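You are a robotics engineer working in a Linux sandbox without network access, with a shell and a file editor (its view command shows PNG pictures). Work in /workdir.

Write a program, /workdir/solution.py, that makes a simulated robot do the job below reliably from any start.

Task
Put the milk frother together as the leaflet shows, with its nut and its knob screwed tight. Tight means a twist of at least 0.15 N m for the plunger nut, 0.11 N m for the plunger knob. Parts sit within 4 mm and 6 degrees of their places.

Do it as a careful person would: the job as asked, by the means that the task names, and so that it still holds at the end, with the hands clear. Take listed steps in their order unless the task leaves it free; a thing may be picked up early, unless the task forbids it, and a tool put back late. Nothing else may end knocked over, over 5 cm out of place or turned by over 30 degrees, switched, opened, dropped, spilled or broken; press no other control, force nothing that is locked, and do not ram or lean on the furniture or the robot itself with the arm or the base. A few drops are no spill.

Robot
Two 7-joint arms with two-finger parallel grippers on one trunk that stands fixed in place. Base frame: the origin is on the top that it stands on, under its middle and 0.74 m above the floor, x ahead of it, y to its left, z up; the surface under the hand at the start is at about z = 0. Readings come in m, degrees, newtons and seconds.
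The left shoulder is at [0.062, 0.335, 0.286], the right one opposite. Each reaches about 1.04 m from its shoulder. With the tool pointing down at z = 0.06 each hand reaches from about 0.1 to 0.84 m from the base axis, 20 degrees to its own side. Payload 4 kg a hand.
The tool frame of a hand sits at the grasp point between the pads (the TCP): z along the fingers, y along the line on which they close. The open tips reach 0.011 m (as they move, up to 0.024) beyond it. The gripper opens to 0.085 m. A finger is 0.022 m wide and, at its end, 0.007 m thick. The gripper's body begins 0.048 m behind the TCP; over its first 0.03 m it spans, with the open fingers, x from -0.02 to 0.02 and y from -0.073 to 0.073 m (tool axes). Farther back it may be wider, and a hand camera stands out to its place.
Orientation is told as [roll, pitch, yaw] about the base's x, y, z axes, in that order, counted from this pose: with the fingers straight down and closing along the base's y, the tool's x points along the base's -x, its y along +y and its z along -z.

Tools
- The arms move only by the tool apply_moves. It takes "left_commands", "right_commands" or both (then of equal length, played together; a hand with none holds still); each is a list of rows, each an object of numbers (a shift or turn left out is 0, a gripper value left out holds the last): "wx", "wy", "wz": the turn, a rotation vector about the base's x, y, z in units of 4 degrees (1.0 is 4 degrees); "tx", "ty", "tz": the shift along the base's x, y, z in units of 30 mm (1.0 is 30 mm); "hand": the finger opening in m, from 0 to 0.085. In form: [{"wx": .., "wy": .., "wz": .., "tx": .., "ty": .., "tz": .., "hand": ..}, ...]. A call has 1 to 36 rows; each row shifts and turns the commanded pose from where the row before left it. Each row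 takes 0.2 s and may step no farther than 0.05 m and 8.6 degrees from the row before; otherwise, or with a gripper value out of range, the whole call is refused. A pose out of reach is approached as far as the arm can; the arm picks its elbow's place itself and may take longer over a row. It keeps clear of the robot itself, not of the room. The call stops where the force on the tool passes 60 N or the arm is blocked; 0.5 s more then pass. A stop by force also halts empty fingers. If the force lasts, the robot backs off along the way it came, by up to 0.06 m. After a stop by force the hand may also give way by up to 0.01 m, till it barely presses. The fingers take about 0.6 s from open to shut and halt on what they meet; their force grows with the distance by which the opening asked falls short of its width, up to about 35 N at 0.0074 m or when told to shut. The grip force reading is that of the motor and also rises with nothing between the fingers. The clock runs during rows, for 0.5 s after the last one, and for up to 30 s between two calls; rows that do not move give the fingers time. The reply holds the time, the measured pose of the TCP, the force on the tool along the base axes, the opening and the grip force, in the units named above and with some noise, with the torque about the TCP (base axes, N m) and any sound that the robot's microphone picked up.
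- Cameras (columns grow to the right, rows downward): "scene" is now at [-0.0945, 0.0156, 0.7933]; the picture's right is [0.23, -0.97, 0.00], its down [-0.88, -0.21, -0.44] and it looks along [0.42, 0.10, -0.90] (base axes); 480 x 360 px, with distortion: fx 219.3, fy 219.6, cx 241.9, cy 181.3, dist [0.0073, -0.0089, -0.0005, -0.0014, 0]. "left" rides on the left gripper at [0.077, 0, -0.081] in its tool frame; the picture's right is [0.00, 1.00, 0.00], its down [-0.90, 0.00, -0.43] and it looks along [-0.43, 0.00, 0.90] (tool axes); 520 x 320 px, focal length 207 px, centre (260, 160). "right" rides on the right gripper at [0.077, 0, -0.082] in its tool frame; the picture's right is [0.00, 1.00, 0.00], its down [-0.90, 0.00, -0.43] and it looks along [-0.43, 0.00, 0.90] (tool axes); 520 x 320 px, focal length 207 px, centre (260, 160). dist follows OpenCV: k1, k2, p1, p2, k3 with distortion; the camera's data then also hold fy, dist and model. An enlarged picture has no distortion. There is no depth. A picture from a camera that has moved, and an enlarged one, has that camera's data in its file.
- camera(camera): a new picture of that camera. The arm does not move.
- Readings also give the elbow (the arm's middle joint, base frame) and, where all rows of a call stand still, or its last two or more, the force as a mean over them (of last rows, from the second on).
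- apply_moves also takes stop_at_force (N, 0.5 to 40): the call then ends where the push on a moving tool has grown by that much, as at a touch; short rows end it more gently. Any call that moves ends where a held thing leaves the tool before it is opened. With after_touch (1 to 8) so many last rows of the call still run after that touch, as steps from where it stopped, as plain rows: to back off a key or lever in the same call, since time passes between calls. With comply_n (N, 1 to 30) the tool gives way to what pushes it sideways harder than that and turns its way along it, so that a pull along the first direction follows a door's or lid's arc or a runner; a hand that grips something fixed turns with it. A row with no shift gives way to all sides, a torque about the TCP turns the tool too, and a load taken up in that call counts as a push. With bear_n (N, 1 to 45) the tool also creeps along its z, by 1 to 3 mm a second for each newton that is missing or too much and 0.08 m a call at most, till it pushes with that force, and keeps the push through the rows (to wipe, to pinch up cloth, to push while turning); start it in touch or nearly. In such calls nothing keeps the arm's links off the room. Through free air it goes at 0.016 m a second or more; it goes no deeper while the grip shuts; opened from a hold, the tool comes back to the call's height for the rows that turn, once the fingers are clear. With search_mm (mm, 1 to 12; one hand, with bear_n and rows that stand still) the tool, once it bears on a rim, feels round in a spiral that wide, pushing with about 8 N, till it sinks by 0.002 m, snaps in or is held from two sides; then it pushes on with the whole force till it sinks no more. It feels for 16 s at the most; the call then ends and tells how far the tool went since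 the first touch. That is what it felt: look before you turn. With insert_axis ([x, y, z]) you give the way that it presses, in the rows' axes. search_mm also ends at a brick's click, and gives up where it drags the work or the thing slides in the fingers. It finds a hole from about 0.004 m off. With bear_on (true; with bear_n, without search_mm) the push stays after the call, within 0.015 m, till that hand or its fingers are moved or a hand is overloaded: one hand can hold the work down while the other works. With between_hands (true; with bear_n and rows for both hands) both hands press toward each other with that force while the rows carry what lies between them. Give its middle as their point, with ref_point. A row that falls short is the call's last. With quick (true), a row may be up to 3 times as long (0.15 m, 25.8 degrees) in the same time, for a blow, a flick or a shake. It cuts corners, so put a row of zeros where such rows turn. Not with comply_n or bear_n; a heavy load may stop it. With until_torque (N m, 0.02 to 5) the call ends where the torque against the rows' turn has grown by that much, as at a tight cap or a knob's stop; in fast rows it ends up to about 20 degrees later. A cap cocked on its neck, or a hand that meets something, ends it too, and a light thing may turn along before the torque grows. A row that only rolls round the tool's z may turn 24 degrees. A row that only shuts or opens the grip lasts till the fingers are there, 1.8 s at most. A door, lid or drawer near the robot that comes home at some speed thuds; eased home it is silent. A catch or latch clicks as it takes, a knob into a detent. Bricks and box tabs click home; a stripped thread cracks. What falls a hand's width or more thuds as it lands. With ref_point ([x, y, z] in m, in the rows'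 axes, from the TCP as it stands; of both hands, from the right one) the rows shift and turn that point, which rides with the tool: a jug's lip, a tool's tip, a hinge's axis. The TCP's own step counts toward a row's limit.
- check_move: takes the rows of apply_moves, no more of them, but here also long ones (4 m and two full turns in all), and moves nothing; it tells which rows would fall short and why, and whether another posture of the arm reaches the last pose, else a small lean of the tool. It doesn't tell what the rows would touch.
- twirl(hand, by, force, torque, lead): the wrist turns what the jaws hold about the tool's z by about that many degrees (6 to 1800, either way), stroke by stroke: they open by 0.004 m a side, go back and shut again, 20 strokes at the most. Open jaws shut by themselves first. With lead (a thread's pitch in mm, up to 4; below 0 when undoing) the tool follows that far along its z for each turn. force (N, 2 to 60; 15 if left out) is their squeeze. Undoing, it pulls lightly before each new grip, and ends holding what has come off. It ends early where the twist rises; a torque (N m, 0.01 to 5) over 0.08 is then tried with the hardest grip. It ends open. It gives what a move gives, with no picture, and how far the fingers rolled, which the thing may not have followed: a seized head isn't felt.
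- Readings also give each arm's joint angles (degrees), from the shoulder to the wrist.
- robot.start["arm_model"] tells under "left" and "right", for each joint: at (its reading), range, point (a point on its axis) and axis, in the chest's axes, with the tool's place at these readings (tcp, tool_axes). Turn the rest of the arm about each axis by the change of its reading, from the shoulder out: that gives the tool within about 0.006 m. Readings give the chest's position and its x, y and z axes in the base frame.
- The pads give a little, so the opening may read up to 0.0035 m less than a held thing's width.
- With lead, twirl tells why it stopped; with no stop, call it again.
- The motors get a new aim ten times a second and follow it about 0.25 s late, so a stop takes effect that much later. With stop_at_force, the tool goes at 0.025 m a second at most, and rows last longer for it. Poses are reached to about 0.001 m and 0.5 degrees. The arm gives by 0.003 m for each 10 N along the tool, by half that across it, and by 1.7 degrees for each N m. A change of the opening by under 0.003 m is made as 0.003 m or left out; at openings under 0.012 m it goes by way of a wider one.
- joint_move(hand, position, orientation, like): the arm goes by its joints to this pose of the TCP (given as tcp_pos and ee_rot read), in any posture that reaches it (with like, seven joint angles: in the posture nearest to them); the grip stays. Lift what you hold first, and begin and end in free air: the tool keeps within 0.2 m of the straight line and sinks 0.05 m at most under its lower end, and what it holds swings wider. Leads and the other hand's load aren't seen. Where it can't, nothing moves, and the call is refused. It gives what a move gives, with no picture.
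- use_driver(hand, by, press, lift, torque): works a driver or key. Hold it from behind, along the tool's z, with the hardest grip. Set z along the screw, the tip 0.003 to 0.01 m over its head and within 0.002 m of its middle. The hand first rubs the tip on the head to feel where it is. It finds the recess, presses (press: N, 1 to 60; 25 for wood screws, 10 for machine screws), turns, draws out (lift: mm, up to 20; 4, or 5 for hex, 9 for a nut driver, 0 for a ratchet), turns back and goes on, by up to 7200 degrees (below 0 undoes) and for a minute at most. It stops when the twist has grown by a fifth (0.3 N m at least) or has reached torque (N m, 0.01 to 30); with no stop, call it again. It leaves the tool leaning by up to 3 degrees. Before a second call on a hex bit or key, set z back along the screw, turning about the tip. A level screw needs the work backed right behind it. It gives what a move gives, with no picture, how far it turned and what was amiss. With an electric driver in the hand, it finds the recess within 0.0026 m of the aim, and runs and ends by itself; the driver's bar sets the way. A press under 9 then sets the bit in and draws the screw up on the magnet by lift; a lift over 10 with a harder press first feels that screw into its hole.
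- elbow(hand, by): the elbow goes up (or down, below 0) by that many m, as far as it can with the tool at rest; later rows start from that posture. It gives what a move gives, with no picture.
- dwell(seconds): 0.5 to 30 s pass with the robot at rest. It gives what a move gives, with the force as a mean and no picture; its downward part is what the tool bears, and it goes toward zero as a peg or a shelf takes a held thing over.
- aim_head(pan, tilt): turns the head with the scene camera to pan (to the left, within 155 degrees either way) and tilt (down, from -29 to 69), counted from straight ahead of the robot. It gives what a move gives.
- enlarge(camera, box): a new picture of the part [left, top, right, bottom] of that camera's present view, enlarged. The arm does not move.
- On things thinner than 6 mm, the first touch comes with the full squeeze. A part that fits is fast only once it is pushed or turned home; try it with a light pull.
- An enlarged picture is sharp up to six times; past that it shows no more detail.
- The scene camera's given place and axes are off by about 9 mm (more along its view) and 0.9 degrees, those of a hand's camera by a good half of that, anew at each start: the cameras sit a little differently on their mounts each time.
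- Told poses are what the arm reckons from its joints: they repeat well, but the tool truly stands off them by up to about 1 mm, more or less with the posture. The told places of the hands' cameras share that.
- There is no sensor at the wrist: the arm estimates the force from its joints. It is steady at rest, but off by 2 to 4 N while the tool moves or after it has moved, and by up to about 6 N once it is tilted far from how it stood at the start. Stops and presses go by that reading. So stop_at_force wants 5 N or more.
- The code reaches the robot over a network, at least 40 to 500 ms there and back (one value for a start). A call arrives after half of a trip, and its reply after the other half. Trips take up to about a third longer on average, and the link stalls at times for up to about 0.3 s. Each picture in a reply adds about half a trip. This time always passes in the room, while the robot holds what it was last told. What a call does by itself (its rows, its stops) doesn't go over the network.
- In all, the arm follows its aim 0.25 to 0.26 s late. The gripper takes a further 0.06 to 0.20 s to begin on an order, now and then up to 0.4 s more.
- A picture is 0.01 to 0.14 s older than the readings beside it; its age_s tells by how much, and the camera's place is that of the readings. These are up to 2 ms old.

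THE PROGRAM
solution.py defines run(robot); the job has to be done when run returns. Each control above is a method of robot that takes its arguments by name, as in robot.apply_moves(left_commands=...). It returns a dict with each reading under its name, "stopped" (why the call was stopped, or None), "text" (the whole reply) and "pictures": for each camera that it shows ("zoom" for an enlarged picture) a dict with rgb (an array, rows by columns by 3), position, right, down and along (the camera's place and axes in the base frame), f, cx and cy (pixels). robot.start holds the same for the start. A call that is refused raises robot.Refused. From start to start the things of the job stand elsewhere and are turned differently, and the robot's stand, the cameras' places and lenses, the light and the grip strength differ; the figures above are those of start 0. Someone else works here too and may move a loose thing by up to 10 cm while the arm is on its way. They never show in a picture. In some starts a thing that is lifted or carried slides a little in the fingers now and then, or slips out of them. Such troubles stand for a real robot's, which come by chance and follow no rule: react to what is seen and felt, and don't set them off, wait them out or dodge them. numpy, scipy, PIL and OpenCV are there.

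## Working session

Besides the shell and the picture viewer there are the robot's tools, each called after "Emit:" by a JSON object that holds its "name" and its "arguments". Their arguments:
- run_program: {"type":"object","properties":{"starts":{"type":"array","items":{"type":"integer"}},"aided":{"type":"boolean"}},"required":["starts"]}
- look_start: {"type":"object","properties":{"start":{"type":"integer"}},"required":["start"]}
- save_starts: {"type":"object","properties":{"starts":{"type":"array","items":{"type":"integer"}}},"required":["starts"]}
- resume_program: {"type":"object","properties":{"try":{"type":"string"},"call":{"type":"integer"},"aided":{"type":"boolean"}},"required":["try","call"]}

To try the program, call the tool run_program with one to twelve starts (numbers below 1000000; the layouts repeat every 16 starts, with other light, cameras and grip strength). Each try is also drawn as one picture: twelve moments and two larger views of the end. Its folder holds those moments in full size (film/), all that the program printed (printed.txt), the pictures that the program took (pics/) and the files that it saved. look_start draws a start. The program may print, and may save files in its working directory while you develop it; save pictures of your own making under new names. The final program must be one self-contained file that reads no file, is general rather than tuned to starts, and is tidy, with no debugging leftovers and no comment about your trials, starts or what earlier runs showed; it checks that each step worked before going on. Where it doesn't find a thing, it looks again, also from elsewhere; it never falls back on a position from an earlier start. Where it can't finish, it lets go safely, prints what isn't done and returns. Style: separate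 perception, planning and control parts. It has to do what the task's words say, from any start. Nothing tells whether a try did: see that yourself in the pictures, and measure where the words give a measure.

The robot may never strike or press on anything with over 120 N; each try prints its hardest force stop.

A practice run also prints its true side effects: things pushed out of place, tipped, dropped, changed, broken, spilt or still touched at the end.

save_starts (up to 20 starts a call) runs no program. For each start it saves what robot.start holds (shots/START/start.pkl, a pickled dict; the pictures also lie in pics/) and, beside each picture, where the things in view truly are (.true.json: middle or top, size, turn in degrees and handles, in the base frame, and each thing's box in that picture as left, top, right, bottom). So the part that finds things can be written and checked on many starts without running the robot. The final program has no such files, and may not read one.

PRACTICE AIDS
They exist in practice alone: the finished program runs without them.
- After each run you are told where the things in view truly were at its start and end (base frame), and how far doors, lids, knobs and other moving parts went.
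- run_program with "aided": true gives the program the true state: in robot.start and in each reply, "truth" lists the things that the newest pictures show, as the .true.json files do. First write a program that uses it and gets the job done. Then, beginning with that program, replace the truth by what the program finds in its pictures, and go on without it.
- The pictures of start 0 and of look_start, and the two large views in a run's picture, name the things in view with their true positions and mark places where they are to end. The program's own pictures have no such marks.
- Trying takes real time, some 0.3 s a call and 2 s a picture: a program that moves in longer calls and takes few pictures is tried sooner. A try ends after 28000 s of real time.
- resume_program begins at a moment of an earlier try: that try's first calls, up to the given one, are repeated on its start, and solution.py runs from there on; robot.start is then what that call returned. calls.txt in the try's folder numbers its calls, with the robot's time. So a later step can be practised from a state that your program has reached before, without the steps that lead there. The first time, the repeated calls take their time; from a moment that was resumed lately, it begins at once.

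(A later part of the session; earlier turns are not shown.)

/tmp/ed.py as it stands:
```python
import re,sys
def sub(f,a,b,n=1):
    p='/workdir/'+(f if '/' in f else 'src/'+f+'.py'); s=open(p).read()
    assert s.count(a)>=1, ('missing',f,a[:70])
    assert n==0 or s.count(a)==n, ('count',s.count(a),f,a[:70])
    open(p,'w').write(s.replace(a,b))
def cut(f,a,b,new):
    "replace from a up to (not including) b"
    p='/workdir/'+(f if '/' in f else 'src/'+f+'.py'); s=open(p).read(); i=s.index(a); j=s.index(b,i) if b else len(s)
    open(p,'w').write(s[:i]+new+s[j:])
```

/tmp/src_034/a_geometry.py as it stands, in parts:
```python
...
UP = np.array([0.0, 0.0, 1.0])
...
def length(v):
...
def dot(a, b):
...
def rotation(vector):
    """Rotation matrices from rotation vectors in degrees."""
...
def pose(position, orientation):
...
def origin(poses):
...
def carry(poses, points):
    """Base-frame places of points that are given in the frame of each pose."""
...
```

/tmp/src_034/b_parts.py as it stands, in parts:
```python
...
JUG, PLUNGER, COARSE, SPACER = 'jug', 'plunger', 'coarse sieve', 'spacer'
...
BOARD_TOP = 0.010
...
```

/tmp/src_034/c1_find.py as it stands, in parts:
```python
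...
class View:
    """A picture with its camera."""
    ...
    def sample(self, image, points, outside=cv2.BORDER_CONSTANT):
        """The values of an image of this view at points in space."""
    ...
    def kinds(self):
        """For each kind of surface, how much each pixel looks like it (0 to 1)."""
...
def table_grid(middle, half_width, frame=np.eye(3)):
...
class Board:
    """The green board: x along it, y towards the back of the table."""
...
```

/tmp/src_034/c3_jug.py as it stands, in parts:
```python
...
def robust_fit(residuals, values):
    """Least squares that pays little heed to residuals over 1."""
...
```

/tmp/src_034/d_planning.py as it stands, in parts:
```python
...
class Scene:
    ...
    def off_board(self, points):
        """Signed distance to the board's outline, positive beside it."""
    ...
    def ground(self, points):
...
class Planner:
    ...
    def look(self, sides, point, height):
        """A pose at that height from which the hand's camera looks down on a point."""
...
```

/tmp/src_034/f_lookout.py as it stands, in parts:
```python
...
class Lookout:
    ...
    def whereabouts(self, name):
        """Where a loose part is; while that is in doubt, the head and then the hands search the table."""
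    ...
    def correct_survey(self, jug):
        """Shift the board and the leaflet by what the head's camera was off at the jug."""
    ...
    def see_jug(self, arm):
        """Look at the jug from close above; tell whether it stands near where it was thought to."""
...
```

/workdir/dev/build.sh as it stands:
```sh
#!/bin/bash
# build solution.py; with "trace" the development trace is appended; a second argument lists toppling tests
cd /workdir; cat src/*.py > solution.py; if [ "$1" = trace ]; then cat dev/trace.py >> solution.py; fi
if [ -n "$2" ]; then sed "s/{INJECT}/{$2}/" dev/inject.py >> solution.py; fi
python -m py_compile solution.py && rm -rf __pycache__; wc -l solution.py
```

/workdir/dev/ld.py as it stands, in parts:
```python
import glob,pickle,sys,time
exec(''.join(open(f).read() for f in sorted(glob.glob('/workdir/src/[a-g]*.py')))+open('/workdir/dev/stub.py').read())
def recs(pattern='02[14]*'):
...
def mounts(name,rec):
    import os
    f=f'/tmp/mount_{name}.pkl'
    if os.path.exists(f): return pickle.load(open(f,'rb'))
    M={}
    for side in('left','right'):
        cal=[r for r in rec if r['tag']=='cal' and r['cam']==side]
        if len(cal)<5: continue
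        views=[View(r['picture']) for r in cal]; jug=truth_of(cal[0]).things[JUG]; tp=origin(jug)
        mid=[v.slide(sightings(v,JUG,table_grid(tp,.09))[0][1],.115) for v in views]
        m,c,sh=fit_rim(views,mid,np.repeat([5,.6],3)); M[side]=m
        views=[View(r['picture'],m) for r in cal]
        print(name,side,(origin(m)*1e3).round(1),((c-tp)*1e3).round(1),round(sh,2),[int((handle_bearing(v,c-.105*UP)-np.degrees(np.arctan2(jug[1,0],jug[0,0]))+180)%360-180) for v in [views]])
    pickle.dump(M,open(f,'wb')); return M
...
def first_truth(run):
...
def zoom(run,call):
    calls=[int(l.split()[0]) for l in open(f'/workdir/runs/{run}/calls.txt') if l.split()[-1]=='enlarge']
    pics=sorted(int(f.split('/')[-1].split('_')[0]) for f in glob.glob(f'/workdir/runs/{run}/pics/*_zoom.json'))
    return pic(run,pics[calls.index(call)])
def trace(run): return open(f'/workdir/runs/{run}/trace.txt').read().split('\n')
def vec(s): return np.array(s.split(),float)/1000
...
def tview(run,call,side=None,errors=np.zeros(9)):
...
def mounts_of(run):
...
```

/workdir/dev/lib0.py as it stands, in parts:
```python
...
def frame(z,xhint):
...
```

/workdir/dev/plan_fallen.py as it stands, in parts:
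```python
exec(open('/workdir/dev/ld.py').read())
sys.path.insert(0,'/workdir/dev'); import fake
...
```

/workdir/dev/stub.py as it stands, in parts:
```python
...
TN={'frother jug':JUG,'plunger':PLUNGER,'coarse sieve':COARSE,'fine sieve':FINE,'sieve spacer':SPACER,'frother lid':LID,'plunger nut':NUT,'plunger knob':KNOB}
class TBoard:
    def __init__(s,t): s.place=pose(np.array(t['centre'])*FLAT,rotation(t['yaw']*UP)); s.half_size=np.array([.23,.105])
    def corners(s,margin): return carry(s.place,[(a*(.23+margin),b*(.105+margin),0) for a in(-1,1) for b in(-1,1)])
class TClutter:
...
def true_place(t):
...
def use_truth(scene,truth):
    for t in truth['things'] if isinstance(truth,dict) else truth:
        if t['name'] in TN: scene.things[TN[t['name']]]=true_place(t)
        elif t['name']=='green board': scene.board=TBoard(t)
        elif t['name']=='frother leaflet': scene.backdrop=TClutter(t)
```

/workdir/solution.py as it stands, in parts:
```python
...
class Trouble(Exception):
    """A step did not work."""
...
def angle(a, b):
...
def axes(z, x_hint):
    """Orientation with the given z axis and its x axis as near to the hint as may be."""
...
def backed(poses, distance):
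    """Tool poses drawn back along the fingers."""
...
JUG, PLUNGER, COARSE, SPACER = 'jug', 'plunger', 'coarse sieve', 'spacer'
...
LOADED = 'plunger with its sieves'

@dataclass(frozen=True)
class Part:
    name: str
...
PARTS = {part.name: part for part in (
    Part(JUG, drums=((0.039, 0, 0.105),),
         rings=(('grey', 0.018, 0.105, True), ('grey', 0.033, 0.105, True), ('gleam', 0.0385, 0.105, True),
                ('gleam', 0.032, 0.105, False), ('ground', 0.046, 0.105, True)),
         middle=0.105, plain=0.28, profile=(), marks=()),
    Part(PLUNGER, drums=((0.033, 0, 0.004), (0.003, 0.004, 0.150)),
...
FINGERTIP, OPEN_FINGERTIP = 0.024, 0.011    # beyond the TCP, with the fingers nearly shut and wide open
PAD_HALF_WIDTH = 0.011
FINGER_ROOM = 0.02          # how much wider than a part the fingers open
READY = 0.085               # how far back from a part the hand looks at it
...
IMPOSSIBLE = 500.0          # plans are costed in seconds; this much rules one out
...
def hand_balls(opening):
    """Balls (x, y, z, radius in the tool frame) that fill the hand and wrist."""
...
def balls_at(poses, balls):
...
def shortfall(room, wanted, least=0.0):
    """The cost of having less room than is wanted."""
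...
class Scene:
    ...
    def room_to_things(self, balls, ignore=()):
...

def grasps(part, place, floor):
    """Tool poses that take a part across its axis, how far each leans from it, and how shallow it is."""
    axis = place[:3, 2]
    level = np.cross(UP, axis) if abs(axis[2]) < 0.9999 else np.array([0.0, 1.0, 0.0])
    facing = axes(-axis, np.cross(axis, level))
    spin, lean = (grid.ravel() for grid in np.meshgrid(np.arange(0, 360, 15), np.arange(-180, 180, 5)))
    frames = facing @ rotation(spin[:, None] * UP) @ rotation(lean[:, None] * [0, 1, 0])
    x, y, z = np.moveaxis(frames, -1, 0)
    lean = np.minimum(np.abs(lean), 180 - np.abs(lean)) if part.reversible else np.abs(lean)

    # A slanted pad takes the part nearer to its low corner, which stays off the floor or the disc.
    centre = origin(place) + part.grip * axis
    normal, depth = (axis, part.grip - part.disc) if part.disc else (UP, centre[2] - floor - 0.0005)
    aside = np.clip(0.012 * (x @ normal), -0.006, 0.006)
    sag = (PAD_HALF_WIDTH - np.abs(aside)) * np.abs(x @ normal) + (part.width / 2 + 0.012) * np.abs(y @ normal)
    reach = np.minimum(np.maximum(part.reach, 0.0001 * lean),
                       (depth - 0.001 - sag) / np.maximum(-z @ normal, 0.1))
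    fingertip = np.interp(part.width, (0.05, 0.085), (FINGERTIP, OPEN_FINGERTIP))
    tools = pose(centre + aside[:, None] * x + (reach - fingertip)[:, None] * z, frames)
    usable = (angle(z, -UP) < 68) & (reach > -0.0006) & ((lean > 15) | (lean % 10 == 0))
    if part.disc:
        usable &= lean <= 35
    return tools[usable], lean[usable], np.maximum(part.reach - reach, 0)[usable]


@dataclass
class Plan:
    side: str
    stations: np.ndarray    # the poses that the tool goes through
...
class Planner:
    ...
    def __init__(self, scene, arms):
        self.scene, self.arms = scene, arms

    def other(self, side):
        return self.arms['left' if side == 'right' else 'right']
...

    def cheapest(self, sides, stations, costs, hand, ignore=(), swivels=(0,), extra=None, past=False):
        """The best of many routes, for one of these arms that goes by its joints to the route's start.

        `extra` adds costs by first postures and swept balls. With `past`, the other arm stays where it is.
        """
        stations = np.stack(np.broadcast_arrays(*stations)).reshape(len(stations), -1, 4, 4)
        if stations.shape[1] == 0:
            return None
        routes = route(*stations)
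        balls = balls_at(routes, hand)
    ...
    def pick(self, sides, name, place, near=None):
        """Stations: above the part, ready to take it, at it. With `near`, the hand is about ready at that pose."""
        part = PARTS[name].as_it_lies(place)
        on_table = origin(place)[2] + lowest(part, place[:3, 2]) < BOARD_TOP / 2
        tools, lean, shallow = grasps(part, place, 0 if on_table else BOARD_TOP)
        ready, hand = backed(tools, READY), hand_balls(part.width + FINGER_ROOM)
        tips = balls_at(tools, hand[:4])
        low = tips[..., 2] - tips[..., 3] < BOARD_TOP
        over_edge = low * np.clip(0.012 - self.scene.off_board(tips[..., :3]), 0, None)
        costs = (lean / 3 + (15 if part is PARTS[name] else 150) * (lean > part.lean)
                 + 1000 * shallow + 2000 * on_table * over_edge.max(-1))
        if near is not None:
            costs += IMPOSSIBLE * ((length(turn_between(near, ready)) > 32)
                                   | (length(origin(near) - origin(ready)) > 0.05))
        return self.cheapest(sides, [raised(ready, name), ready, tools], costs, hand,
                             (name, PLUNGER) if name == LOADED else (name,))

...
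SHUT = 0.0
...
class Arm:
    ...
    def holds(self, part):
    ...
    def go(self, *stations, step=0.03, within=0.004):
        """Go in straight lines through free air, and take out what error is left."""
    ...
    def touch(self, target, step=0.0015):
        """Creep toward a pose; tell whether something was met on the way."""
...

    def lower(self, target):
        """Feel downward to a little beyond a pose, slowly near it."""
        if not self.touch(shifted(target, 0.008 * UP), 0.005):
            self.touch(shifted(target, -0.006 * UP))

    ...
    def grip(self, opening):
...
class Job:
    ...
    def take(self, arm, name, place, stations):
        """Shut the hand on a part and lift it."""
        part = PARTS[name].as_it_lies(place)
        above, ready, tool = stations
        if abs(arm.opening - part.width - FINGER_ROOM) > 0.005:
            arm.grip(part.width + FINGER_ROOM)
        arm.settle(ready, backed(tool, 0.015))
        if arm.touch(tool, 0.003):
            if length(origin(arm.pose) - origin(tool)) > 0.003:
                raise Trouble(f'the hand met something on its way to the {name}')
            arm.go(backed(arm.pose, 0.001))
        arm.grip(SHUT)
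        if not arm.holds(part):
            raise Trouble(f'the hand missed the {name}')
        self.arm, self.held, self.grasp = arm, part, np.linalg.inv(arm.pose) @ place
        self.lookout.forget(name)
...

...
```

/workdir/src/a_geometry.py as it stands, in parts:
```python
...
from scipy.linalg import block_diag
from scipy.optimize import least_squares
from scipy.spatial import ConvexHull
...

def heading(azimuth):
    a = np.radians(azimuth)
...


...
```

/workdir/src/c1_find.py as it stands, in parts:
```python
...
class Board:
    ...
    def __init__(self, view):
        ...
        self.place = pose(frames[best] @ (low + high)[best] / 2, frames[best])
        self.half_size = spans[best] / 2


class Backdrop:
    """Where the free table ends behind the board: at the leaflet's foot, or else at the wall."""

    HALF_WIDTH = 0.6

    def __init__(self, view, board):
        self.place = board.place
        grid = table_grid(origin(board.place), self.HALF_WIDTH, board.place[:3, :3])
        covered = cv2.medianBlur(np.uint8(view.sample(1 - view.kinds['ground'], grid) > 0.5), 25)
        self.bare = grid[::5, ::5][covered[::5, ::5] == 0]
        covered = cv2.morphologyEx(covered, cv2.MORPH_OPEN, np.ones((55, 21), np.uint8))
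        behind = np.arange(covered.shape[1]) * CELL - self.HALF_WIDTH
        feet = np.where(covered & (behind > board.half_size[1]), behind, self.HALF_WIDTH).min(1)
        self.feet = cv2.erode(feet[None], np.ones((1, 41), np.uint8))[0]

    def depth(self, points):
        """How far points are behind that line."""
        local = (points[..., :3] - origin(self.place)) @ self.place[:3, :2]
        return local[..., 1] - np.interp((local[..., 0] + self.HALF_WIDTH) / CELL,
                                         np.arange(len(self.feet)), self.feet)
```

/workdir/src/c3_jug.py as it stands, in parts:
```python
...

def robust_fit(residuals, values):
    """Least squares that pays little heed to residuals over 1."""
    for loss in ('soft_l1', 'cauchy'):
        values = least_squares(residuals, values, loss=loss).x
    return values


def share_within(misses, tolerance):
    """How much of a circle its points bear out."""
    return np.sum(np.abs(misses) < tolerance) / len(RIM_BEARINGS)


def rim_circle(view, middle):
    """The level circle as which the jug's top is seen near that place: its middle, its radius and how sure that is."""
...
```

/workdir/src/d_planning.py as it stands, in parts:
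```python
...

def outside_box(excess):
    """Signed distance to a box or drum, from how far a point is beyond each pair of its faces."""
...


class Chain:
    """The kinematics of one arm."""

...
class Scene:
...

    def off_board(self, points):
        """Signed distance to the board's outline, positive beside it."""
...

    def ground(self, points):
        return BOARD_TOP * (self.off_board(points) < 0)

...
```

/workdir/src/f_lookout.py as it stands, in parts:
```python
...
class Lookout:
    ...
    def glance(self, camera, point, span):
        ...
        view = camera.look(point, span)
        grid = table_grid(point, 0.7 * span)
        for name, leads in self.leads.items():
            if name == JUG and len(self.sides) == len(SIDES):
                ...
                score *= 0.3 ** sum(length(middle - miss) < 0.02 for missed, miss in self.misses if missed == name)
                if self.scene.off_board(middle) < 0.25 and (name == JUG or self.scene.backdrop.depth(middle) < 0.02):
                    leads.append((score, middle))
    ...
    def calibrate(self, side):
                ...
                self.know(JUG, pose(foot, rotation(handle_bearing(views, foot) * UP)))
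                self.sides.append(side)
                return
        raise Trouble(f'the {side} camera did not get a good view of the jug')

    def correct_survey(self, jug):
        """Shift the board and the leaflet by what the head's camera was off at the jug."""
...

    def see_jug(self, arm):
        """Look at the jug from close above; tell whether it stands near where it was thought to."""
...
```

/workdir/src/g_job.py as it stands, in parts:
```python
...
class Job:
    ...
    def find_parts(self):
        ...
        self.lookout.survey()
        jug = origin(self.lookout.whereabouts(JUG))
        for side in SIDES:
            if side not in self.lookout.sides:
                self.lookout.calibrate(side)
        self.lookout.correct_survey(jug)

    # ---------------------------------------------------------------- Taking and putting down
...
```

```bash
cd /workdir; grep -n "backdrop\.\|off_board\|board\.place\|Backdrop(" src/*.py | cut -c1-170; python3 - <<'EOF'
exec(open('/tmp/ed.py').read())
# robust_fit moves to the geometry part
cut('c3_jug','def robust_fit(','def share_within','')
sub('a_geometry','def heading(azimuth):','''def robust_fit(residuals, values):
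    """Least squares that pays little heed to residuals over 1."""
    for loss in ('soft_l1', 'cauchy'):
        values = least_squares(residuals, values, loss=loss).x
    return values


def outside_box(excess):
    """Signed distance to a box or drum, from how far a point is beyond each pair of its faces."""
    return length(np.maximum(excess, 0)) + np.minimum(excess.max(-1), 0)


def heading(azimuth):''')
cut('d_planning','def outside_box(','class Chain','')
sub('c1_find','''        self.half_size = spans[best] / 2

''','''        self.half_size = spans[best] / 2

    def outside(self, points):
        """Signed distance to the outline, positive beside the board."""
        return outside_box(np.abs((points - origin(self.place)) @ self.place[:3, :2]) - self.half_size)

    def edge_points(self, view):
        """Where the view shows green next to wood near the outline, in the board's frame."""
        outward = np.repeat(heading([0, 90, 180, 270]), 25, 0)
        spots = (outward + np.tile(np.linspace(-0.9, 0.9, 25), 4)[:, None] * np.cross(UP, outward))
        spots = spots * np.r_[self.half_size, 0]
        eye = carry(np.linalg.inv(self.place), [view.eye])
        spots[:, 2] = BOARD_TOP * (dot(eye - spots, outward) < 0)
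        lines = spots[:, None] + np.arange(-0.04, 0.04, 0.001)[:, None] * outward[:, None]
        green, wood = (cv2.blur(view.sample(view.kinds[kind], carry(self.place, lines)), (9, 1))
                       for kind in ('green', 'wood'))
        edges = green[:, :-8] * wood[:, 8:]
        return lines[np.arange(len(lines)), edges.argmax(1) + 4][edges.max(1) > 0.5]

    def refine(self, view):
        """Shift, turn and size the outline to what a well calibrated camera shows of it."""
        points = self.edge_points(view)

        def changed(values):
            return pose(np.r_[0.02 * values[:2], 0], rotation(values[2] * UP)), self.half_size + 0.004 * values[3:]

        def misses(values):
            place, half_size = changed(values)
            return outside_box(np.abs((points - origin(place)) @ place[:3, :2]) - half_size) / 0.002

        place, self.half_size = changed(robust_fit(lambda values: np.r_[misses(values), values], np.zeros(5)))
        self.place = self.place @ place

''')
sub('c1_find','''        self.place = board.place
        grid''','''        self.board = board
        grid''')
sub('c1_find','local = (points[..., :3] - origin(self.place)) @ self.place[:3, :2]\n        return local[..., 1]','local = (points[..., :3] - origin(self.board.place)) @ self.board.place[:3, :2]\n        return local[..., 1]')
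cut('d_planning','    def off_board(','    def ground(','')
sub('d_planning','self.off_board(points)','self.board.outside(points)')
sub('d_planning','self.scene.off_board(','self.scene.board.outside(',0)
sub('f_lookout','self.scene.off_board(','self.scene.board.outside(',0)
cut('f_lookout','    def correct_survey(','    def see_jug(','')
sub('f_lookout','''                self.sides.append(side)
''','''                self.scene.board.refine(arm.camera.look())
                self.sides.append(side)
''')
sub('f_lookout','''        grid = table_grid(point, 0.7 * span)
''','''        if camera.name in self.sides:
            self.scene.board.refine(view)
        grid = table_grid(point, 0.7 * span)
''')
sub('g_job','''        jug = origin(self.lookout.whereabouts(JUG))
        for side''','''        for side''')
sub('g_job','''        self.lookout.correct_survey(jug)
''','')
sub('dev/stub.py',"    def corners(","    outside=Board.outside\n    def corners(")
EOF
dev/build.sh
cat > /tmp/b2.py <<'EOF'
exec(open('/workdir/dev/ld.py').read())
np.set_printoptions(precision=1,suppress=True,linewidth=200)
for run in sorted(f.split('/')[-2] for f in glob.glob('/workdir/runs/03[34]*/trace.txt')):
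    T=first_truth(run); L=trace(run)
    calls=[int(l.split()[0]) for l in open(f'/workdir/runs/{run}/calls.txt') if l.split()[-1]=='enlarge']
    b=Board(View(zoom(run,calls[0]))); tb=TBoard(T['green board']); M=mounts_of(run)
    mids=carry(tb.place,np.array([(a*.2,s*.105,0) for s in(1,-1) for a in(-1,0,1)]+[(s*.23,0,0) for s in(1,-1)]))
    out=['%.0f'%(abs(b.outside(mids)).max()*1e3)]; on=0; side=None
    for i,l in enumerate(L):
        if 'attempt put the plunger into' in l: on=1
        m=re.search(r' start .*Plan\((\w+)',l)
        if m: side=m.group(1)
        m=re.search(r'^ *(\d+) .*> glance . \[(.*?)\] 0.3',l)
        if m and on:
            c=[k for k in calls if k>int(m.group(1))][0]; v=tview(run,c,side,M[side]); t=time.time(); n=len(b.edge_points(v)); b.refine(v); t=time.time()-t
            e=b.outside(mids)*1e3; near=np.argmin(length(mids-vec(m.group(2))))
            out.append('%d:%.1f/%.0f'%(n,e[near],abs(e).max()))
    print(run[4:],' '.join(out),b.half_size*1e3,'%.2fs'%t)
EOF
python3 /tmp/b2.py
```

```text
src/c1_find.py:157:        self.place = board.place
src/c1_find.py:158:        grid = table_grid(origin(board.place), self.HALF_WIDTH, board.place[:3, :3])
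src/d_planning.py:186:        self.walls = ConvexHull(np.r_[backdrop.bare, beside.reshape(-1, 3)][:, :2]).equations
src/d_planning.py:188:    def off_board(self, points):
src/d_planning.py:190:        local = (points - origin(self.board.place)) @ self.board.place[:3, :2]
src/d_planning.py:194:        return BOARD_TOP * (self.off_board(points) < 0)
src/d_planning.py:212:        room = np.maximum(0.49 * height - 0.87 * self.backdrop.depth(balls), height - 0.28)
src/d_planning.py:381:        over_edge = low * np.clip(0.012 - self.scene.off_board(tips[..., :3]), 0, None)
src/d_planning.py:392:        spots = carry(self.scene.board.place, [(along, across, 0) for along in np.arange(-reach, reach + 0.01, 0.03)
src/d_planning.py:394:        spots = spots[np.abs(self.scene.off_board(spots) - 0.01) > 0.048]
src/f_lookout.py:67:                if self.scene.off_board(middle) < 0.25 and (name == JUG or self.scene.backdrop.depth(middle) < 0.02):
src/f_lookout.py:75:        for point in carry(self.scene.board.place, [(along, 0, 0) for along in (0, -0.27, 0.27)]):
src/f_lookout.py:89:            self.scene.lay_out(board, Backdrop(view, board), np.r_[feet, self.rig.balls()])
src/f_lookout.py:120:        for point in carry(self.scene.board.place, np.c_[places, np.zeros(len(places))]):
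src/f_lookout.py:221:            self.scene.board.place = self.scene.backdrop.place = shifted(self.scene.board.place, shift)
2138 solution.py
start32 19 51:1.1/6 40:2.3/4 26:1.5/5 17:2.7/6 45:1.3/4 47:1.7/4 37:-1.1/5 39:-0.9/6 37:0.7/5 32:-1.1/4 27:0.6/5 32:0.7/5 31:0.7/5 [232.2 104.1] 0.06s
start48 12 49:0.7/5 41:0.4/6 29:-0.7/6 46:-0.6/6 26:2.0/6 40:1.7/5 38:0.9/5 32:-0.4/6 29:0.6/5 31:0.6/5 [227.3 103.9] 0.06s
start58 14 40:1.4/2 52:1.5/2 37:0.9/2 42:0.8/2 36:-0.1/4 69:2.0/3 38:-1.4/4 48:-0.8/4 20:-0.8/4 20:-0.8/4 18:-0.4/4 29:0.5/3 53:2.4/3 40:-0.4/3 49:1.4/4 [228.6 104.8] 0.06s
start61 22 33:0.1/22 47:-0.2/9 40:2.1/7 43:2.1/7 56:1.0/9 54:1.3/8 39:1.4/8 54:0.1/7 24:0.1/9 8:-0.1/9 53:0.1/8 35:-0.1/8 [226.1 104.1] 0.06s
start70 12 35:0.4/15 29:0.3/15 38:2.3/14 26:1.6/14 24:3.3/14 53:0.3/15 53:-0.4/11 40:0.9/14 46:-0.2/13 33:0.2/15 28:-0.6/12 [222.4 104.4] 0.06s
start71 9 38:1.5/9 34:1.3/9 39:-0.3/7 29:1.3/9 20:0.5/9 21:0.8/9 12:1.8/9 35:1.6/31 57:0.7/10 53:-0.3/11 52:1.2/10 38:0.7/9 38:-0.2/8 [224.9 104.3] 0.06s
start75 16 58:-1.1/2 56:-1.0/4 27:-1.1/3 41:-0.1/3 39:2.4/3 33:0.3/3 73:1.6/2 37:1.0/2 36:-1.0/2 36:1.9/3 46:0.6/4 75:2.1/2 46:0.3/4 36:0.9/3 54:2.2/2 54:-0.5/3 21:-0.5/3 31:-0.4/3 7:3.5/4 36:2.3/3 18:-0.7/4 34:1.6/2 0:0.9/2 27:3.5/4 12:5.8/6 20:-1.2/4 75:0.1/3 16:-0.9/4 41:1.5/2 12:6.3/6 9:-1.1/3 10:-1.2/3 5:-2.2/4 7:-1.2/3 12:6.0/6 28:3.7/4 10:1.4/4 20:-0.6/4 75:0.2/3 29:-0.1/3 37:1.4/2 56:-0.5/3 20:-0.0/3 20:-0.0/3 5:-2.0/4 13:6.1/6 0:6.1/6 27:4.1/4 0:1.6/4 20:-0.9/4 75:-0.2/3 16:-0.6/3 41:1.8/2 12:5.8/6 3:-1.2/3 7:-0.5/3 4:-1.9/5 13:5.6/6 0:5.6/6 27:3.7/4 0:0.9/4 20:-1.1/4 75:0.1/3 29:-0.2/3 37:1.5/2 56:-0.5/2 20:-0.4/2 20:-0.4/2 4:-2.8/5 12:6.4/6 0:6.4/6 28:3.5/3 0:1.8/3 [228.9 103.9] 0.06s
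start78 10 56:-0.9/7 61:-1.7/7 52:-1.7/7 61:-1.7/7 53:-1.7/7 41:1.3/5 40:1.3/5 32:-0.7/5 34:0.7/5 52:0.3/5 32:-0.5/4 57:-1.0/6 59:-0.8/6 56:-0.8/6 53:0.9/4 54:-1.0/3 [227.8 103.9] 0.06s
start80 25 51:1.2/12 45:0.6/13 27:-0.4/12 18:1.7/12 44:0.5/13 41:1.2/13 31:1.0/13 32:0.3/4 33:1.9/2 31:-0.3/4 33:0.9/3 31:1.0/3 [228.2 104.3] 0.06s
start84 30 64:1.5/3 44:1.6/3 33:0.6/3 60:0.4/3 47:-0.8/4 52:1.1/3 42:-0.7/4 53:3.0/3 35:1.6/2 [228.5 103.5] 0.07s
start90 16 38:-0.6/1 38:-1.0/1 26:1.4/1 38:-1.1/3 50:1.4/1 54:1.6/2 45:-1.3/3 46:2.2/3 45:0.8/1 23:0.8/2 27:-1.1/2 26:-0.8/3 31:2.0/2 49:-0.4/2 [229.6 104.3] 0.08s
start93 28 32:1.3/28 43:0.5/3 41:2.4/3 43:3.3/3 41:1.7/3 44:3.3/3 57:2.3/4 54:-1.0/3 46:0.8/3 63:1.0/4 29:-0.9/4 24:-0.7/4 41:0.5/4 37:1.3/3 44:-0.3/5 [228.1 104.3] 0.06s
start103 28 50:0.9/24 35:-1.3/24 35:-1.4/24 38:0.7/24 40:2.0/23 14:1.1/23 46:0.2/23 46:0.8/23 53:-0.8/23 31:0.9/23 40:-0.6/23 [218.2 104.2] 0.06s
start113 24 53:0.3/18 40:0.5/18 33:2.3/16 43:2.3/16 48:0.5/17 55:0.6/17 50:1.4/17 36:1.5/15 49:1.4/14 23:1.2/15 24:1.3/15 76:-0.3/2 27:2.6/3 36:1.0/2 36:1.0/3 37:-0.4/3 39:-0.4/3 34:-0.2/4 53:1.1/3 35:0.2/3 27:0.8/7 5:-0.2/8 55:0.7/2 [228.7 103.9] 0.06s
start114 12 48:-0.1/20 51:0.4/20 37:0.5/20 39:1.2/20 44:1.0/20 37:0.9/19 45:1.9/20 45:0.8/21 46:-0.0/20 36:0.6/19 40:-0.7/19 [219.9 104.5] 0.07s
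start115 10 48:0.8/5 40:0.9/6 53:-0.1/3 32:1.1/4 35:0.1/3 52:0.2/3 54:-0.2/3 28:1.0/3 50:-0.1/4 [228.9 104. ] 0.06s
start116 8 47:0.7/5 45:0.7/5 44:1.2/4 48:-0.5/4 39:-0.2/4 45:0.9/3 45:1.9/5 45:1.3/3 48:0.6/2 49:2.1/2 32:1.0/3 [228.4 104.4] 0.08s
start117 10 55:-0.7/6 52:-0.7/6 41:1.0/7 42:0.9/4 41:3.1/3 31:-2.1/7 44:0.2/2 43:-0.2/4 50:-0.5/4 41:-0.5/3 47:0.4/4 [228. 104.] 0.10s
start120 12 52:-0.1/7 50:-0.1/7 42:-0.1/8 47:1.8/8 47:2.0/8 47:1.7/8 47:1.7/8 47:1.5/8 47:1.7/8 37:0.9/6 47:-0.7/7 39:-0.2/7 45:-0.1/7 35:1.2/5 48:0.7/6 56:1.0/7 44:1.1/4 42:0.0/4 30:0.2/4 47:1.9/3 [227.3 104.1] 0.06s
start121 6 58:-0.8/4 54:0.2/4 17:0.6/5 30:1.5/5 31:1.5/5 31:1.5/5 31:1.6/5 31:1.5/5 31:1.6/4 [227.8 103.8] 0.07s
start124 10 58:1.2/3 40:1.4/3 48:1.8/3 50:1.3/1 35:-0.3/2 56:0.8/2 45:0.2/3 45:1.2/3 42:0.8/2 39:1.1/2 43:1.4/2 [228.5 104.1] 0.08s
start127 10 45:0.3/1 43:0.3/1 30:0.3/1 71:1.0/3 71:0.8/3 30:1.1/2 41:1.8/2 46:0.8/3 46:0.6/3 36:0.6/2 37:0.4/2 [228.6 104.1] 0.06s
start70 12 34:-0.5/15 29:0.2/15 38:2.2/14 46:2.8/13 23:3.5/14 53:-0.1/15 53:-0.8/11 41:1.3/15 46:-0.4/14 37:1.1/16 29:-0.9/12 [222.4 104.8] 0.06s
start75 16 57:-0.9/2 56:-0.8/3 61:-0.6/3 69:-0.6/3 28:-0.6/3 47:-0.1/2 31:-0.0/3 38:0.8/5 28:-0.2/3 37:1.9/2 45:-0.8/2 [228.7 104.4] 0.10s
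```

```bash
cd /workdir; python3 - <<'EOF'
exec(open('/tmp/ed.py').read())
cut('c1_find','    def edge_points(','class Backdrop','''    def edge_points(self, view):
        """Where the view shows green next to wood near the outline, in the board's frame, and which way is out."""
        outward = heading([[0], [90], [180], [270]]) * np.ones((25, 1))
        spots = (outward + np.linspace(-0.9, 0.9, 25)[:, None] * np.cross(UP, outward)) * np.r_[self.half_size, 0]
        spots[..., 2] = BOARD_TOP * (dot(carry(np.linalg.inv(self.place), [view.eye]) - spots, outward) < 0)
        steps = np.arange(-0.04, 0.04, 0.001)
        lines = carry(self.place, spots[..., None, :] + steps[:, None] * outward[..., None, :])
        green, wood = (uniform_filter1d(view.sample(view.kinds[kind], lines), 9) for kind in ('green', 'wood'))
        edges = green[..., :-8] * wood[..., 8:]
        seen = edges.max(-1) > 0.5
        seen &= seen.sum(1, keepdims=True) > 5
        return (spots + steps[edges.argmax(-1) + 4, None] * outward)[seen], outward[seen]

    def refine(self, view):
        """Shift, turn and size the outline to what a calibrated camera shows of it."""
        points, outward = self.edge_points(view)

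        def changed(values):
            return pose(np.r_[0.02 * values[:2], 0], rotation(values[2] * UP)), self.half_size + 0.004 * values[3:]

        def misses(values):
            place, half_size = changed(values)
            return dot((points - origin(place)) @ place[:3, :3], outward) - np.abs(outward[:, :2]) @ half_size

        values = robust_fit(lambda values: np.r_[misses(values) / 0.002, values], np.zeros(5))
        place, self.half_size = changed(values)
        self.place = self.place @ place


''')
sub('a_geometry','from scipy.optimize','from scipy.ndimage import uniform_filter1d\nfrom scipy.optimize')
EOF
dev/build.sh; sed -i 's/n=len(b.edge_points(v))/n=len(b.edge_points(v)[0])/' /tmp/b2.py; sed -i "s/print(run\[4:\],' '.join(out)/print(run[4:],' '.join(out[:14])/" /tmp/b2.py; python3 /tmp/b2.py
```

```text
2140 solution.py
start32 19 51:1.1/6 40:2.3/4 26:1.5/5 12:2.7/5 44:1.5/4 47:1.5/4 37:-1.0/5 39:-1.2/6 32:0.6/5 25:-0.9/4 22:0.8/5 32:0.8/5 25:0.5/5 [232.2 104.5] 0.10s
start48 12 49:0.7/5 41:0.4/6 29:-0.7/6 46:-0.6/6 26:2.0/6 40:1.7/5 33:0.9/5 25:-0.5/6 29:0.6/5 25:0.6/5 [227.3 104.3] 0.09s
start58 14 40:1.4/2 52:1.5/2 37:0.9/2 39:0.8/2 36:-0.1/2 69:2.1/4 38:-1.3/4 48:-0.8/4 14:-0.8/4 15:-0.7/4 13:-0.6/4 29:0.7/4 53:2.0/3 [228.6 104.2] 0.06s
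start61 22 33:0.1/22 47:-0.2/9 40:2.1/7 41:2.1/7 56:1.0/9 54:1.2/8 39:1.4/8 54:-0.1/7 20:-0.1/7 7:0.3/7 53:0.0/8 35:-0.1/8 [226.  104.3] 0.07s
start70 12 35:0.4/15 24:0.2/15 38:2.3/14 26:1.6/14 24:3.3/14 53:0.3/15 53:-0.4/11 40:0.5/14 46:-0.1/13 25:0.6/15 28:-0.6/12 [222.3 104.5] 0.06s
start71 9 37:1.5/9 33:1.2/9 39:0.0/7 29:0.9/9 20:1.1/9 21:1.1/9 7:1.1/9 34:1.0/9 55:0.5/9 52:0.1/9 52:1.1/8 38:1.1/8 35:0.1/7 [225.7 103.8] 0.07s
start75 16 58:-1.1/2 56:-1.0/4 27:-1.1/3 41:-0.1/3 39:2.4/3 28:0.3/3 73:1.6/2 36:1.1/2 36:-0.9/3 36:2.2/2 46:0.4/3 75:2.4/2 46:0.3/4 [229.2 104. ] 0.06s
start78 10 56:-0.9/7 61:-1.7/7 52:-1.7/7 61:-1.7/7 53:-1.7/7 41:1.3/5 35:1.3/5 25:-0.6/5 28:0.7/5 52:0.3/5 29:-0.3/4 57:-1.0/6 58:-0.9/6 [227.8 103.9] 0.07s
start80 25 51:1.2/12 45:0.6/13 27:-0.4/12 18:1.7/12 44:0.5/13 36:1.1/13 30:1.0/13 31:0.3/14 31:1.9/12 25:-0.1/13 31:1.2/11 25:1.2/11 [223.7 104.5] 0.06s
start84 30 59:1.5/20 42:1.5/23 31:0.4/22 56:0.4/17 47:-0.7/20 48:1.0/16 42:-1.0/20 53:3.0/14 34:1.6/15 [221.5 103.5] 0.06s
start90 16 38:-0.6/1 38:-1.0/1 26:1.4/1 38:-1.1/3 50:1.4/1 54:1.6/2 41:-1.4/3 46:2.2/3 45:1.0/1 15:1.0/1 27:-0.9/3 27:-0.9/3 31:2.1/2 [229.6 104.2] 0.07s
start93 28 32:1.3/28 43:0.5/3 41:2.4/3 41:3.3/3 39:1.7/3 41:3.3/3 57:2.3/4 54:-1.1/3 46:0.7/3 60:0.9/3 29:-0.8/3 20:-0.6/3 39:0.2/3 [228.9 104.3] 0.07s
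start103 28 50:0.9/24 32:-1.3/24 33:-1.5/24 39:0.7/24 40:1.7/23 14:1.7/23 46:0.2/23 46:1.0/23 53:-0.9/23 31:1.0/23 40:-0.1/23 [218.2 103.9] 0.06s
start113 24 53:0.3/18 40:0.5/18 31:2.3/18 43:2.3/16 48:0.1/18 55:0.8/17 50:1.5/16 36:1.3/15 49:1.3/14 23:1.3/15 24:1.3/15 76:-0.3/3 27:2.5/3 [228.7 103.9] 0.06s
start114 12 43:-0.1/20 52:0.3/20 37:0.4/20 38:1.3/20 43:1.0/20 37:0.9/19 45:1.9/20 45:0.9/21 45:0.1/20 36:0.6/20 40:-0.9/19 [219.9 104.5] 0.06s
start115 10 48:0.8/5 40:0.9/6 50:-0.1/6 31:1.2/5 35:0.1/5 51:0.3/5 54:-0.4/6 22:1.0/4 50:-0.1/5 [227.5 104. ] 0.07s
start116 8 47:0.7/5 45:0.7/5 44:1.2/4 48:-0.5/4 39:-0.2/4 45:0.9/3 45:1.9/5 45:1.3/3 48:0.6/2 49:2.1/2 25:1.0/2 [228.4 104.4] 0.06s
start117 10 55:-0.7/6 52:-0.7/6 41:1.0/7 42:0.9/4 41:3.1/3 29:-2.1/7 44:0.1/2 43:-0.3/4 50:-0.1/4 36:-0.6/4 45:0.2/3 [228.  103.9] 0.06s
start120 12 52:-0.1/7 50:-0.1/7 42:-0.1/8 47:1.8/8 47:2.0/8 47:1.7/8 47:1.7/8 47:1.5/8 47:1.7/8 33:0.9/6 47:-0.6/7 39:-0.3/7 45:-0.2/7 [227.3 104.1] 0.06s
start121 6 58:-0.8/4 54:0.2/4 17:0.6/5 30:1.5/5 31:1.5/5 31:1.5/5 31:1.6/5 31:1.5/5 31:1.6/4 [227.8 103.8] 0.06s
start124 10 58:1.2/3 40:1.4/3 48:1.8/3 50:1.3/1 35:-0.3/2 56:0.8/2 45:0.2/3 45:1.2/3 42:0.8/2 39:1.1/2 43:1.4/2 [228.5 104.1] 0.06s
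start127 10 45:0.3/1 42:0.3/1 30:0.2/1 70:0.9/3 71:0.8/3 30:1.1/2 41:1.9/2 46:1.2/4 46:0.8/3 36:0.6/2 37:0.4/2 [228.6 104.1] 0.09s
start70 12 34:-0.5/15 24:0.1/15 38:2.2/14 46:2.8/13 23:3.4/14 53:-0.2/15 53:-0.7/11 41:1.3/15 46:-0.4/14 33:1.9/16 28:-0.7/12 [222.4 104.4] 0.06s
start75 16 57:-0.9/2 56:-0.8/3 61:-0.6/3 64:-0.6/3 28:-0.6/3 43:-0.1/3 27:-0.0/3 33:0.8/4 25:-0.1/4 36:2.0/2 45:-1.2/2 [228.7 104.6] 0.06s
```

```bash
cd /workdir; python3 - <<'EOF'
exec(open('/tmp/ed.py').read())
cut('d_planning','def grasps(','@dataclass\nclass Plan','''def grasps(part, place, floor):
    """Tool poses that take a part across its axis, and their costs. The rows differ in how far aside the pads are."""
    axis = place[:3, 2]
    level = np.cross(UP, axis) if abs(axis[2]) < 0.9999 else np.array([0.0, 1.0, 0.0])
    facing = axes(-axis, np.cross(axis, level))
    spin, lean = (grid.ravel() for grid in np.meshgrid(np.arange(0, 360, 15), np.arange(-180, 180, 5)))
    frames = facing @ rotation(spin[:, None] * UP) @ rotation(lean[:, None] * [0, 1, 0])
    x, y, z = np.moveaxis(frames, -1, 0)
    lean = np.minimum(np.abs(lean), 180 - np.abs(lean)) if part.reversible else np.abs(lean)

    # A slanted pad takes the part nearer to its low corner, which stays off the floor or the disc.
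    centre = origin(place) + part.grip * axis
    normal, depth = (axis, part.grip - part.disc) if part.disc else (UP, centre[2] - floor - 0.0005)
    slant, dodge = x @ normal, np.array([[0], [-0.006], [0.006]]) * (part.radius < 0.014)
    aside = np.clip(0.012 * slant + dodge, -0.006, 0.006)
    sag = PAD_HALF_WIDTH * np.abs(slant) - aside * slant + (part.width / 2 + 0.012) * np.abs(y @ normal)
    reach = np.minimum(np.maximum(part.reach, 0.0001 * lean), (depth - 0.001 - sag) / np.maximum(-z @ normal, 0.1))
    fingertip = np.interp(part.width, (0.05, 0.085), (FINGERTIP, OPEN_FINGERTIP))
    tools = pose(centre + aside[..., None] * x + (reach - fingertip)[..., None] * z, frames)
    costs = (lean / 3 + (15 if part is PARTS[part.name] else 150) * (lean > part.lean) + 600 * np.abs(dodge)
             + 1000 * np.maximum(part.reach - reach, 0) + IMPOSSIBLE * (reach <= -0.0006))
    usable = (angle(z, -UP) < 68) & (reach[0] > -0.0006) & ((lean > 15) | (lean % 10 == 0))
    if part.disc:
        usable &= lean <= 35
    return tools[:, usable], costs[:, usable]


''')
cut('d_planning','''        tools, lean, shallow = grasps(''','''        if near is not None:''','''        tools, costs = grasps(part, place, 0 if on_table else BOARD_TOP)
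        hand, ignore = hand_balls(part.width + FINGER_ROOM), (name, PLUNGER) if name == LOADED else (name,)
        tips = balls_at(tools, hand[:4])
        low = tips[..., 2] - tips[..., 3] < BOARD_TOP
        costs += 2000 * on_table * (low * np.clip(0.012 - self.scene.board.outside(tips[..., :3]), 0, None)).max(-1)
        for failed in self.failed_grasps:
            costs += 15 * (length(tips[..., None, :3] - carry(failed, hand[:4, :3])).min(-1).max(-1) < 0.005)
        best = np.argmin(costs + shortfall(self.scene.room_to_things(tips, ignore), 0.008, -0.002), 0)
        tools, costs = tools[best, range(len(best))], costs[best, range(len(best))]
        ready = backed(tools, READY)
''')
sub('d_planning','''costs, hand,
                             (name, PLUNGER) if name == LOADED else (name,))''','''costs, hand, ignore)''')
sub('d_planning','''        self.scene, self.arms = scene, arms
''','''        self.scene, self.arms = scene, arms
        self.failed_grasps = []
''')
sub('g_job','''        if arm.touch(tool, 0.003):
            if length(origin(arm.pose) - origin(tool)) > 0.003:
                raise Trouble(f'the hand met something on its way to the {name}')
            arm.go(backed(arm.pose, 0.001))
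        arm.grip(SHUT)
        if not arm.holds(part):
            raise Trouble(f'the hand missed the {name}')
''','''        free = arm.reach(tool)
        if free:
            arm.grip(SHUT)
        if not arm.holds(part):
            self.planner.failed_grasps.append(tool)
            raise Trouble(f'the hand missed the {name}' if free else f'the hand met something on its way to the {name}')
''')
sub('e_control','''    def lower(self, target):''','''    def reach(self, target):
        """Feel forward to a pose, twice if need be as the force reading is noisy; tell whether the tool got there."""
        for _ in range(2):
            if not self.touch(target, 0.003):
                return True
            if length(origin(self.pose) - origin(target)) < 0.003:
                self.go(backed(self.pose, 0.001))
                return True
        return False

    def lower(self, target):''')
EOF
dev/build.sh; awk 'length>120' solution.py; cat dev/plan_fallen.py | head -30; time python3 dev/plan_test.py 9 201 2>&1 | cut -c1-250
```

```text
2154 solution.py
                if self.scene.board.outside(middle) < 0.25 and (name == JUG or self.scene.backdrop.depth(middle) < 0.02):
exec(open('/workdir/dev/ld.py').read())
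sys.path.insert(0,'/workdir/dev'); import fake
HEAD={int(n.split('start')[1])%16:[r for r in rec if r['cam']=='scene'][0]['picture'] for n,rec in recs()}
rng=np.random.default_rng(int(sys.argv[1]))
for k in sys.argv[1:]:
    F=fake.Fake(k); rig=Rig(F); sc=rig.scene; P=rig.planner; use_truth(sc,F.start['truth']); t=time.time(); out=[]
    for a in rig.arms.values(): a.go(shifted(a.pose,(.36-origin(a.pose)[2])*UP))
    v=View(HEAD.get(int(k),F.start['pictures']['scene'])); b=Board(v); tb=sc.board.place; sc.lay_out(b,Backdrop(v,b),np.r_[[(*a.chain.foot,.13) for a in rig.arms.values()],rig.balls()])
    sc.board.place=sc.backdrop.place=shifted(b.place,origin(tb)-origin(b.place))
    p0=origin(sc.things.pop(PLUNGER))
    for trial in range(6):
        while True:
            w=p0*FLAT+rng.normal(0,.06,3)*FLAT; tip=w+.147*heading(rng.uniform(0,360))
            w=w+(sc.ground(w)+.032)*UP; tip=tip+(sc.ground(tip)+.003)*UP
            pl=pose(w,axes(tip-w,UP)); bl=np.r_[[(*w,.03)],np.c_[np.linspace(w,tip,15),np.full(15,.004)]]
            if sc.room_to_things(bl)>0 and sc.room_to_backdrop(bl)>0 and gap(bl,rig.balls())>0: break
        res=[]
        for r in range(4):
            sc.things[PLUNGER]=pl
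            p=P.pick(SIDES,PLUNGER,pl); del sc.things[PLUNGER]
            if p is None: res.append('NONE'); break
            try:
                a=rig.begin(p,'x'); g=np.linalg.inv(p.stations[-1])@pl; part=PARTS[PLUNGER].as_it_lies(pl)
                q=P.set_down(a.side,part,g,P.free_spots(.18)[:12:2]) or P.set_down(a.side,part,g,P.free_spots(.3))
                rig.begin(q,'down'); pl=q.stations[1]@g; tl=angle(pl[:3,2],UP)
                res.append('%.0f>%.0f'%(angle(g[:3,2],-UP),tl))
                if tl<45: break
            except Trouble as e: res.append(str(e)); break
        out.append(' '.join(res))
    print(k,' | '.join(out),flush=True)
9 cal 4 | cal 10 | plunge r 2/2 | coarse l 2/3 | spacer r 9/1 | fine s l 1/3 | nut l 5/2 | 
     nut: spot [-0.12  0.06] out 1 down 1 top right 7 side 4 [-24.  46.   0.  78. -39. 101. -38.] cpu 4
     | plunge l 3/1 | lid r 1/1 | (down 41) | knob r 7/6 cpu 13 t 142 MB 245
201 cal 14 | cal 10 | plunge r 2/2 | coarse l 2/2 | spacer r 10/1 | fine s l 1/2 | nut l 5/2 | 
     nut: spot [-0.12  0.06] out 1 down 1 top right 13 side 3 [-24.  46.   0.  78. -39. 101. -38.] cpu 4
     | plunge l 3/1 | lid r 1/1 | (down 41) | knob r 7/6 cpu 14 t 149 MB 261
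real	0m28.109s
user	0m27.890s
sys	0m0.298s
```

```bash
cd /workdir; python3 - <<'EOF'
exec(open('/tmp/ed.py').read())
sub('f_lookout','''                if self.scene.board.outside(middle) < 0.25 and (name == JUG or self.scene.backdrop.depth(middle) < 0.02):
''','''                on_leaflet = name != JUG and self.scene.backdrop.depth(middle) > 0.02
                if self.scene.board.outside(middle) < 0.25 and not on_leaflet:
''')
sub('g_job','''        free = arm.reach(tool)
        if free:
            arm.grip(SHUT)
        if not arm.holds(part):
            self.planner.failed_grasps.append(tool)
            raise Trouble(f'the hand missed the {name}' if free else f'the hand met something on its way to the {name}')
''','''        reached = arm.reach(tool)
        if reached:
            arm.grip(SHUT)
        if not (reached and arm.holds(part)):
            self.planner.failed_grasps.append(tool)
            raise Trouble(f'the hand missed the {name}' if reached else f'something is in the way to the {name}')
''')
EOF
dev/build.sh; cat > /tmp/d1.py <<'EOF'
exec(open('/workdir/dev/ld.py').read())
np.set_printoptions(precision=0,suppress=True,linewidth=200)
for k in range(16):
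    T={}
    for s in [k]+[j for j in range(200,220) if j%16==k]:
        for c in('scene','left','right'): T.update({t['name']:t for t in json.load(open(f'/workdir/shots/{s}/pics/000_{c}.true.json'))['things']})
    b=TBoard(T['green board']); o=[]
    for n,t in T.items():
        if n in TN:
            p=(origin(true_place(t))-origin(b.place))@b.place[:3,:2]*1000; o.append('%s %d,%d%s'%(TN[n][:4],*p,' t%d'%t['tilt'] if t['tilt']>3 else ''))
    print(k,(origin(b.place)[:2]*1000),T['green board']['yaw'],' | '.join(o))
EOF
python3 /tmp/d1.py
```

```text
2155 solution.py
0 [315. 219.] -135.0 jug 0,0 | plun -97,-7 | coar -185,52 | fine -197,-87 | spac -173,127 t90 | lid 223,35 | nut -23,112 t36 | knob 280,-54
1 [218.  28.] -90.0 jug 0,0 | plun -94,52 | coar -185,52 | fine -314,0 | spac -12,133 | lid 235,70 t18 | nut 141,-65 | knob 286,-32
2 [315. 148.] -135.0 jug 0,-28 | plun -103,38 | coar -185,51 | fine -233,-84 t17 | spac -78,-34 | lid 209,46 | nut -132,-43 | knob 205,-77
3 [304. 153.] -132.0 jug 23,43 | plun -95,51 | coar -185,50 | fine 127,-72 | spac -70,-13 | lid 246,49 t12 | nut 39,-70 | knob 113,26
4 [315. 148.] -135.0 jug 0,0 | plun -95,51 | coar -185,51 | fine -209,-36 | spac -138,-67 | lid 110,53 | nut 201,95 | knob 288,36
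5 [315. 148.] -135.0 jug 0,0 | plun -95,51 | coar -183,70 | fine -220,-42 | spac 277,55 | lid 93,49 | nut 228,60 | knob 176,43
6 [268. 178.] -90.0 jug 6,-15 | plun -95,52 | coar -204,86 | fine -212,-82 | lid 135,47 | nut 168,-27 | knob 272,-74 | spac -288,-31
7 [218.  28.] -90.0 jug 19,-12 | plun -94,52 | coar -185,52 | fine -232,-66 t18 | spac -144,-83 | lid 213,33 | nut 103,-20 | knob 196,-84
8 [315. 148.] -135.0 jug 0,0 | plun -95,51 | coar -185,51 | fine -170,-88 | spac 211,-10 | lid 133,85 | nut 292,47 | knob 263,127
9 [315. 148.] -135.0 jug 17,10 | plun -82,50 | coar -301,125 | fine -246,-9 t12 | spac 134,115 | lid 134,48 | nut 248,39 t90 | knob 60,-79
10 [315. 219.] -135.0 jug 27,37 | plun -95,51 | coar -185,52 | fine -185,-52 | spac -321,50 | lid 242,48 t14 | nut 279,-57 | knob 198,-64
11 [268. 228.] -90.0 jug 39,-1 | plun -94,52 | coar -184,52 | fine -156,-56 | spac -176,122 | lid 182,59 | nut 238,-31 t35 | knob 168,-57
12 [315. 148.] -135.0 jug -1,9 | plun -95,51 | coar -185,51 | fine -238,-71 t14 | spac 113,-42 | lid 125,68 | nut -47,-77 | knob 299,43
13 [268. 178.] -90.0 jug 0,0 | plun -95,52 | coar -186,82 | fine -156,-47 | spac -91,-79 | lid 111,27 | nut 195,-46 | knob 107,164 t136
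14 [284. 153.] -126.0 jug -29,27 | plun -167,52 | coar -293,38 | fine -140,-37 | spac 217,-7 | lid 135,48 | nut 220,71 | knob 166,-37
15 [315. 148.] -135.0 jug 0,0 | plun -95,51 | coar -185,51 | fine -237,-42 t15 | spac -29,-67 | lid 183,72 | nut 127,-15 | knob 88,61
```

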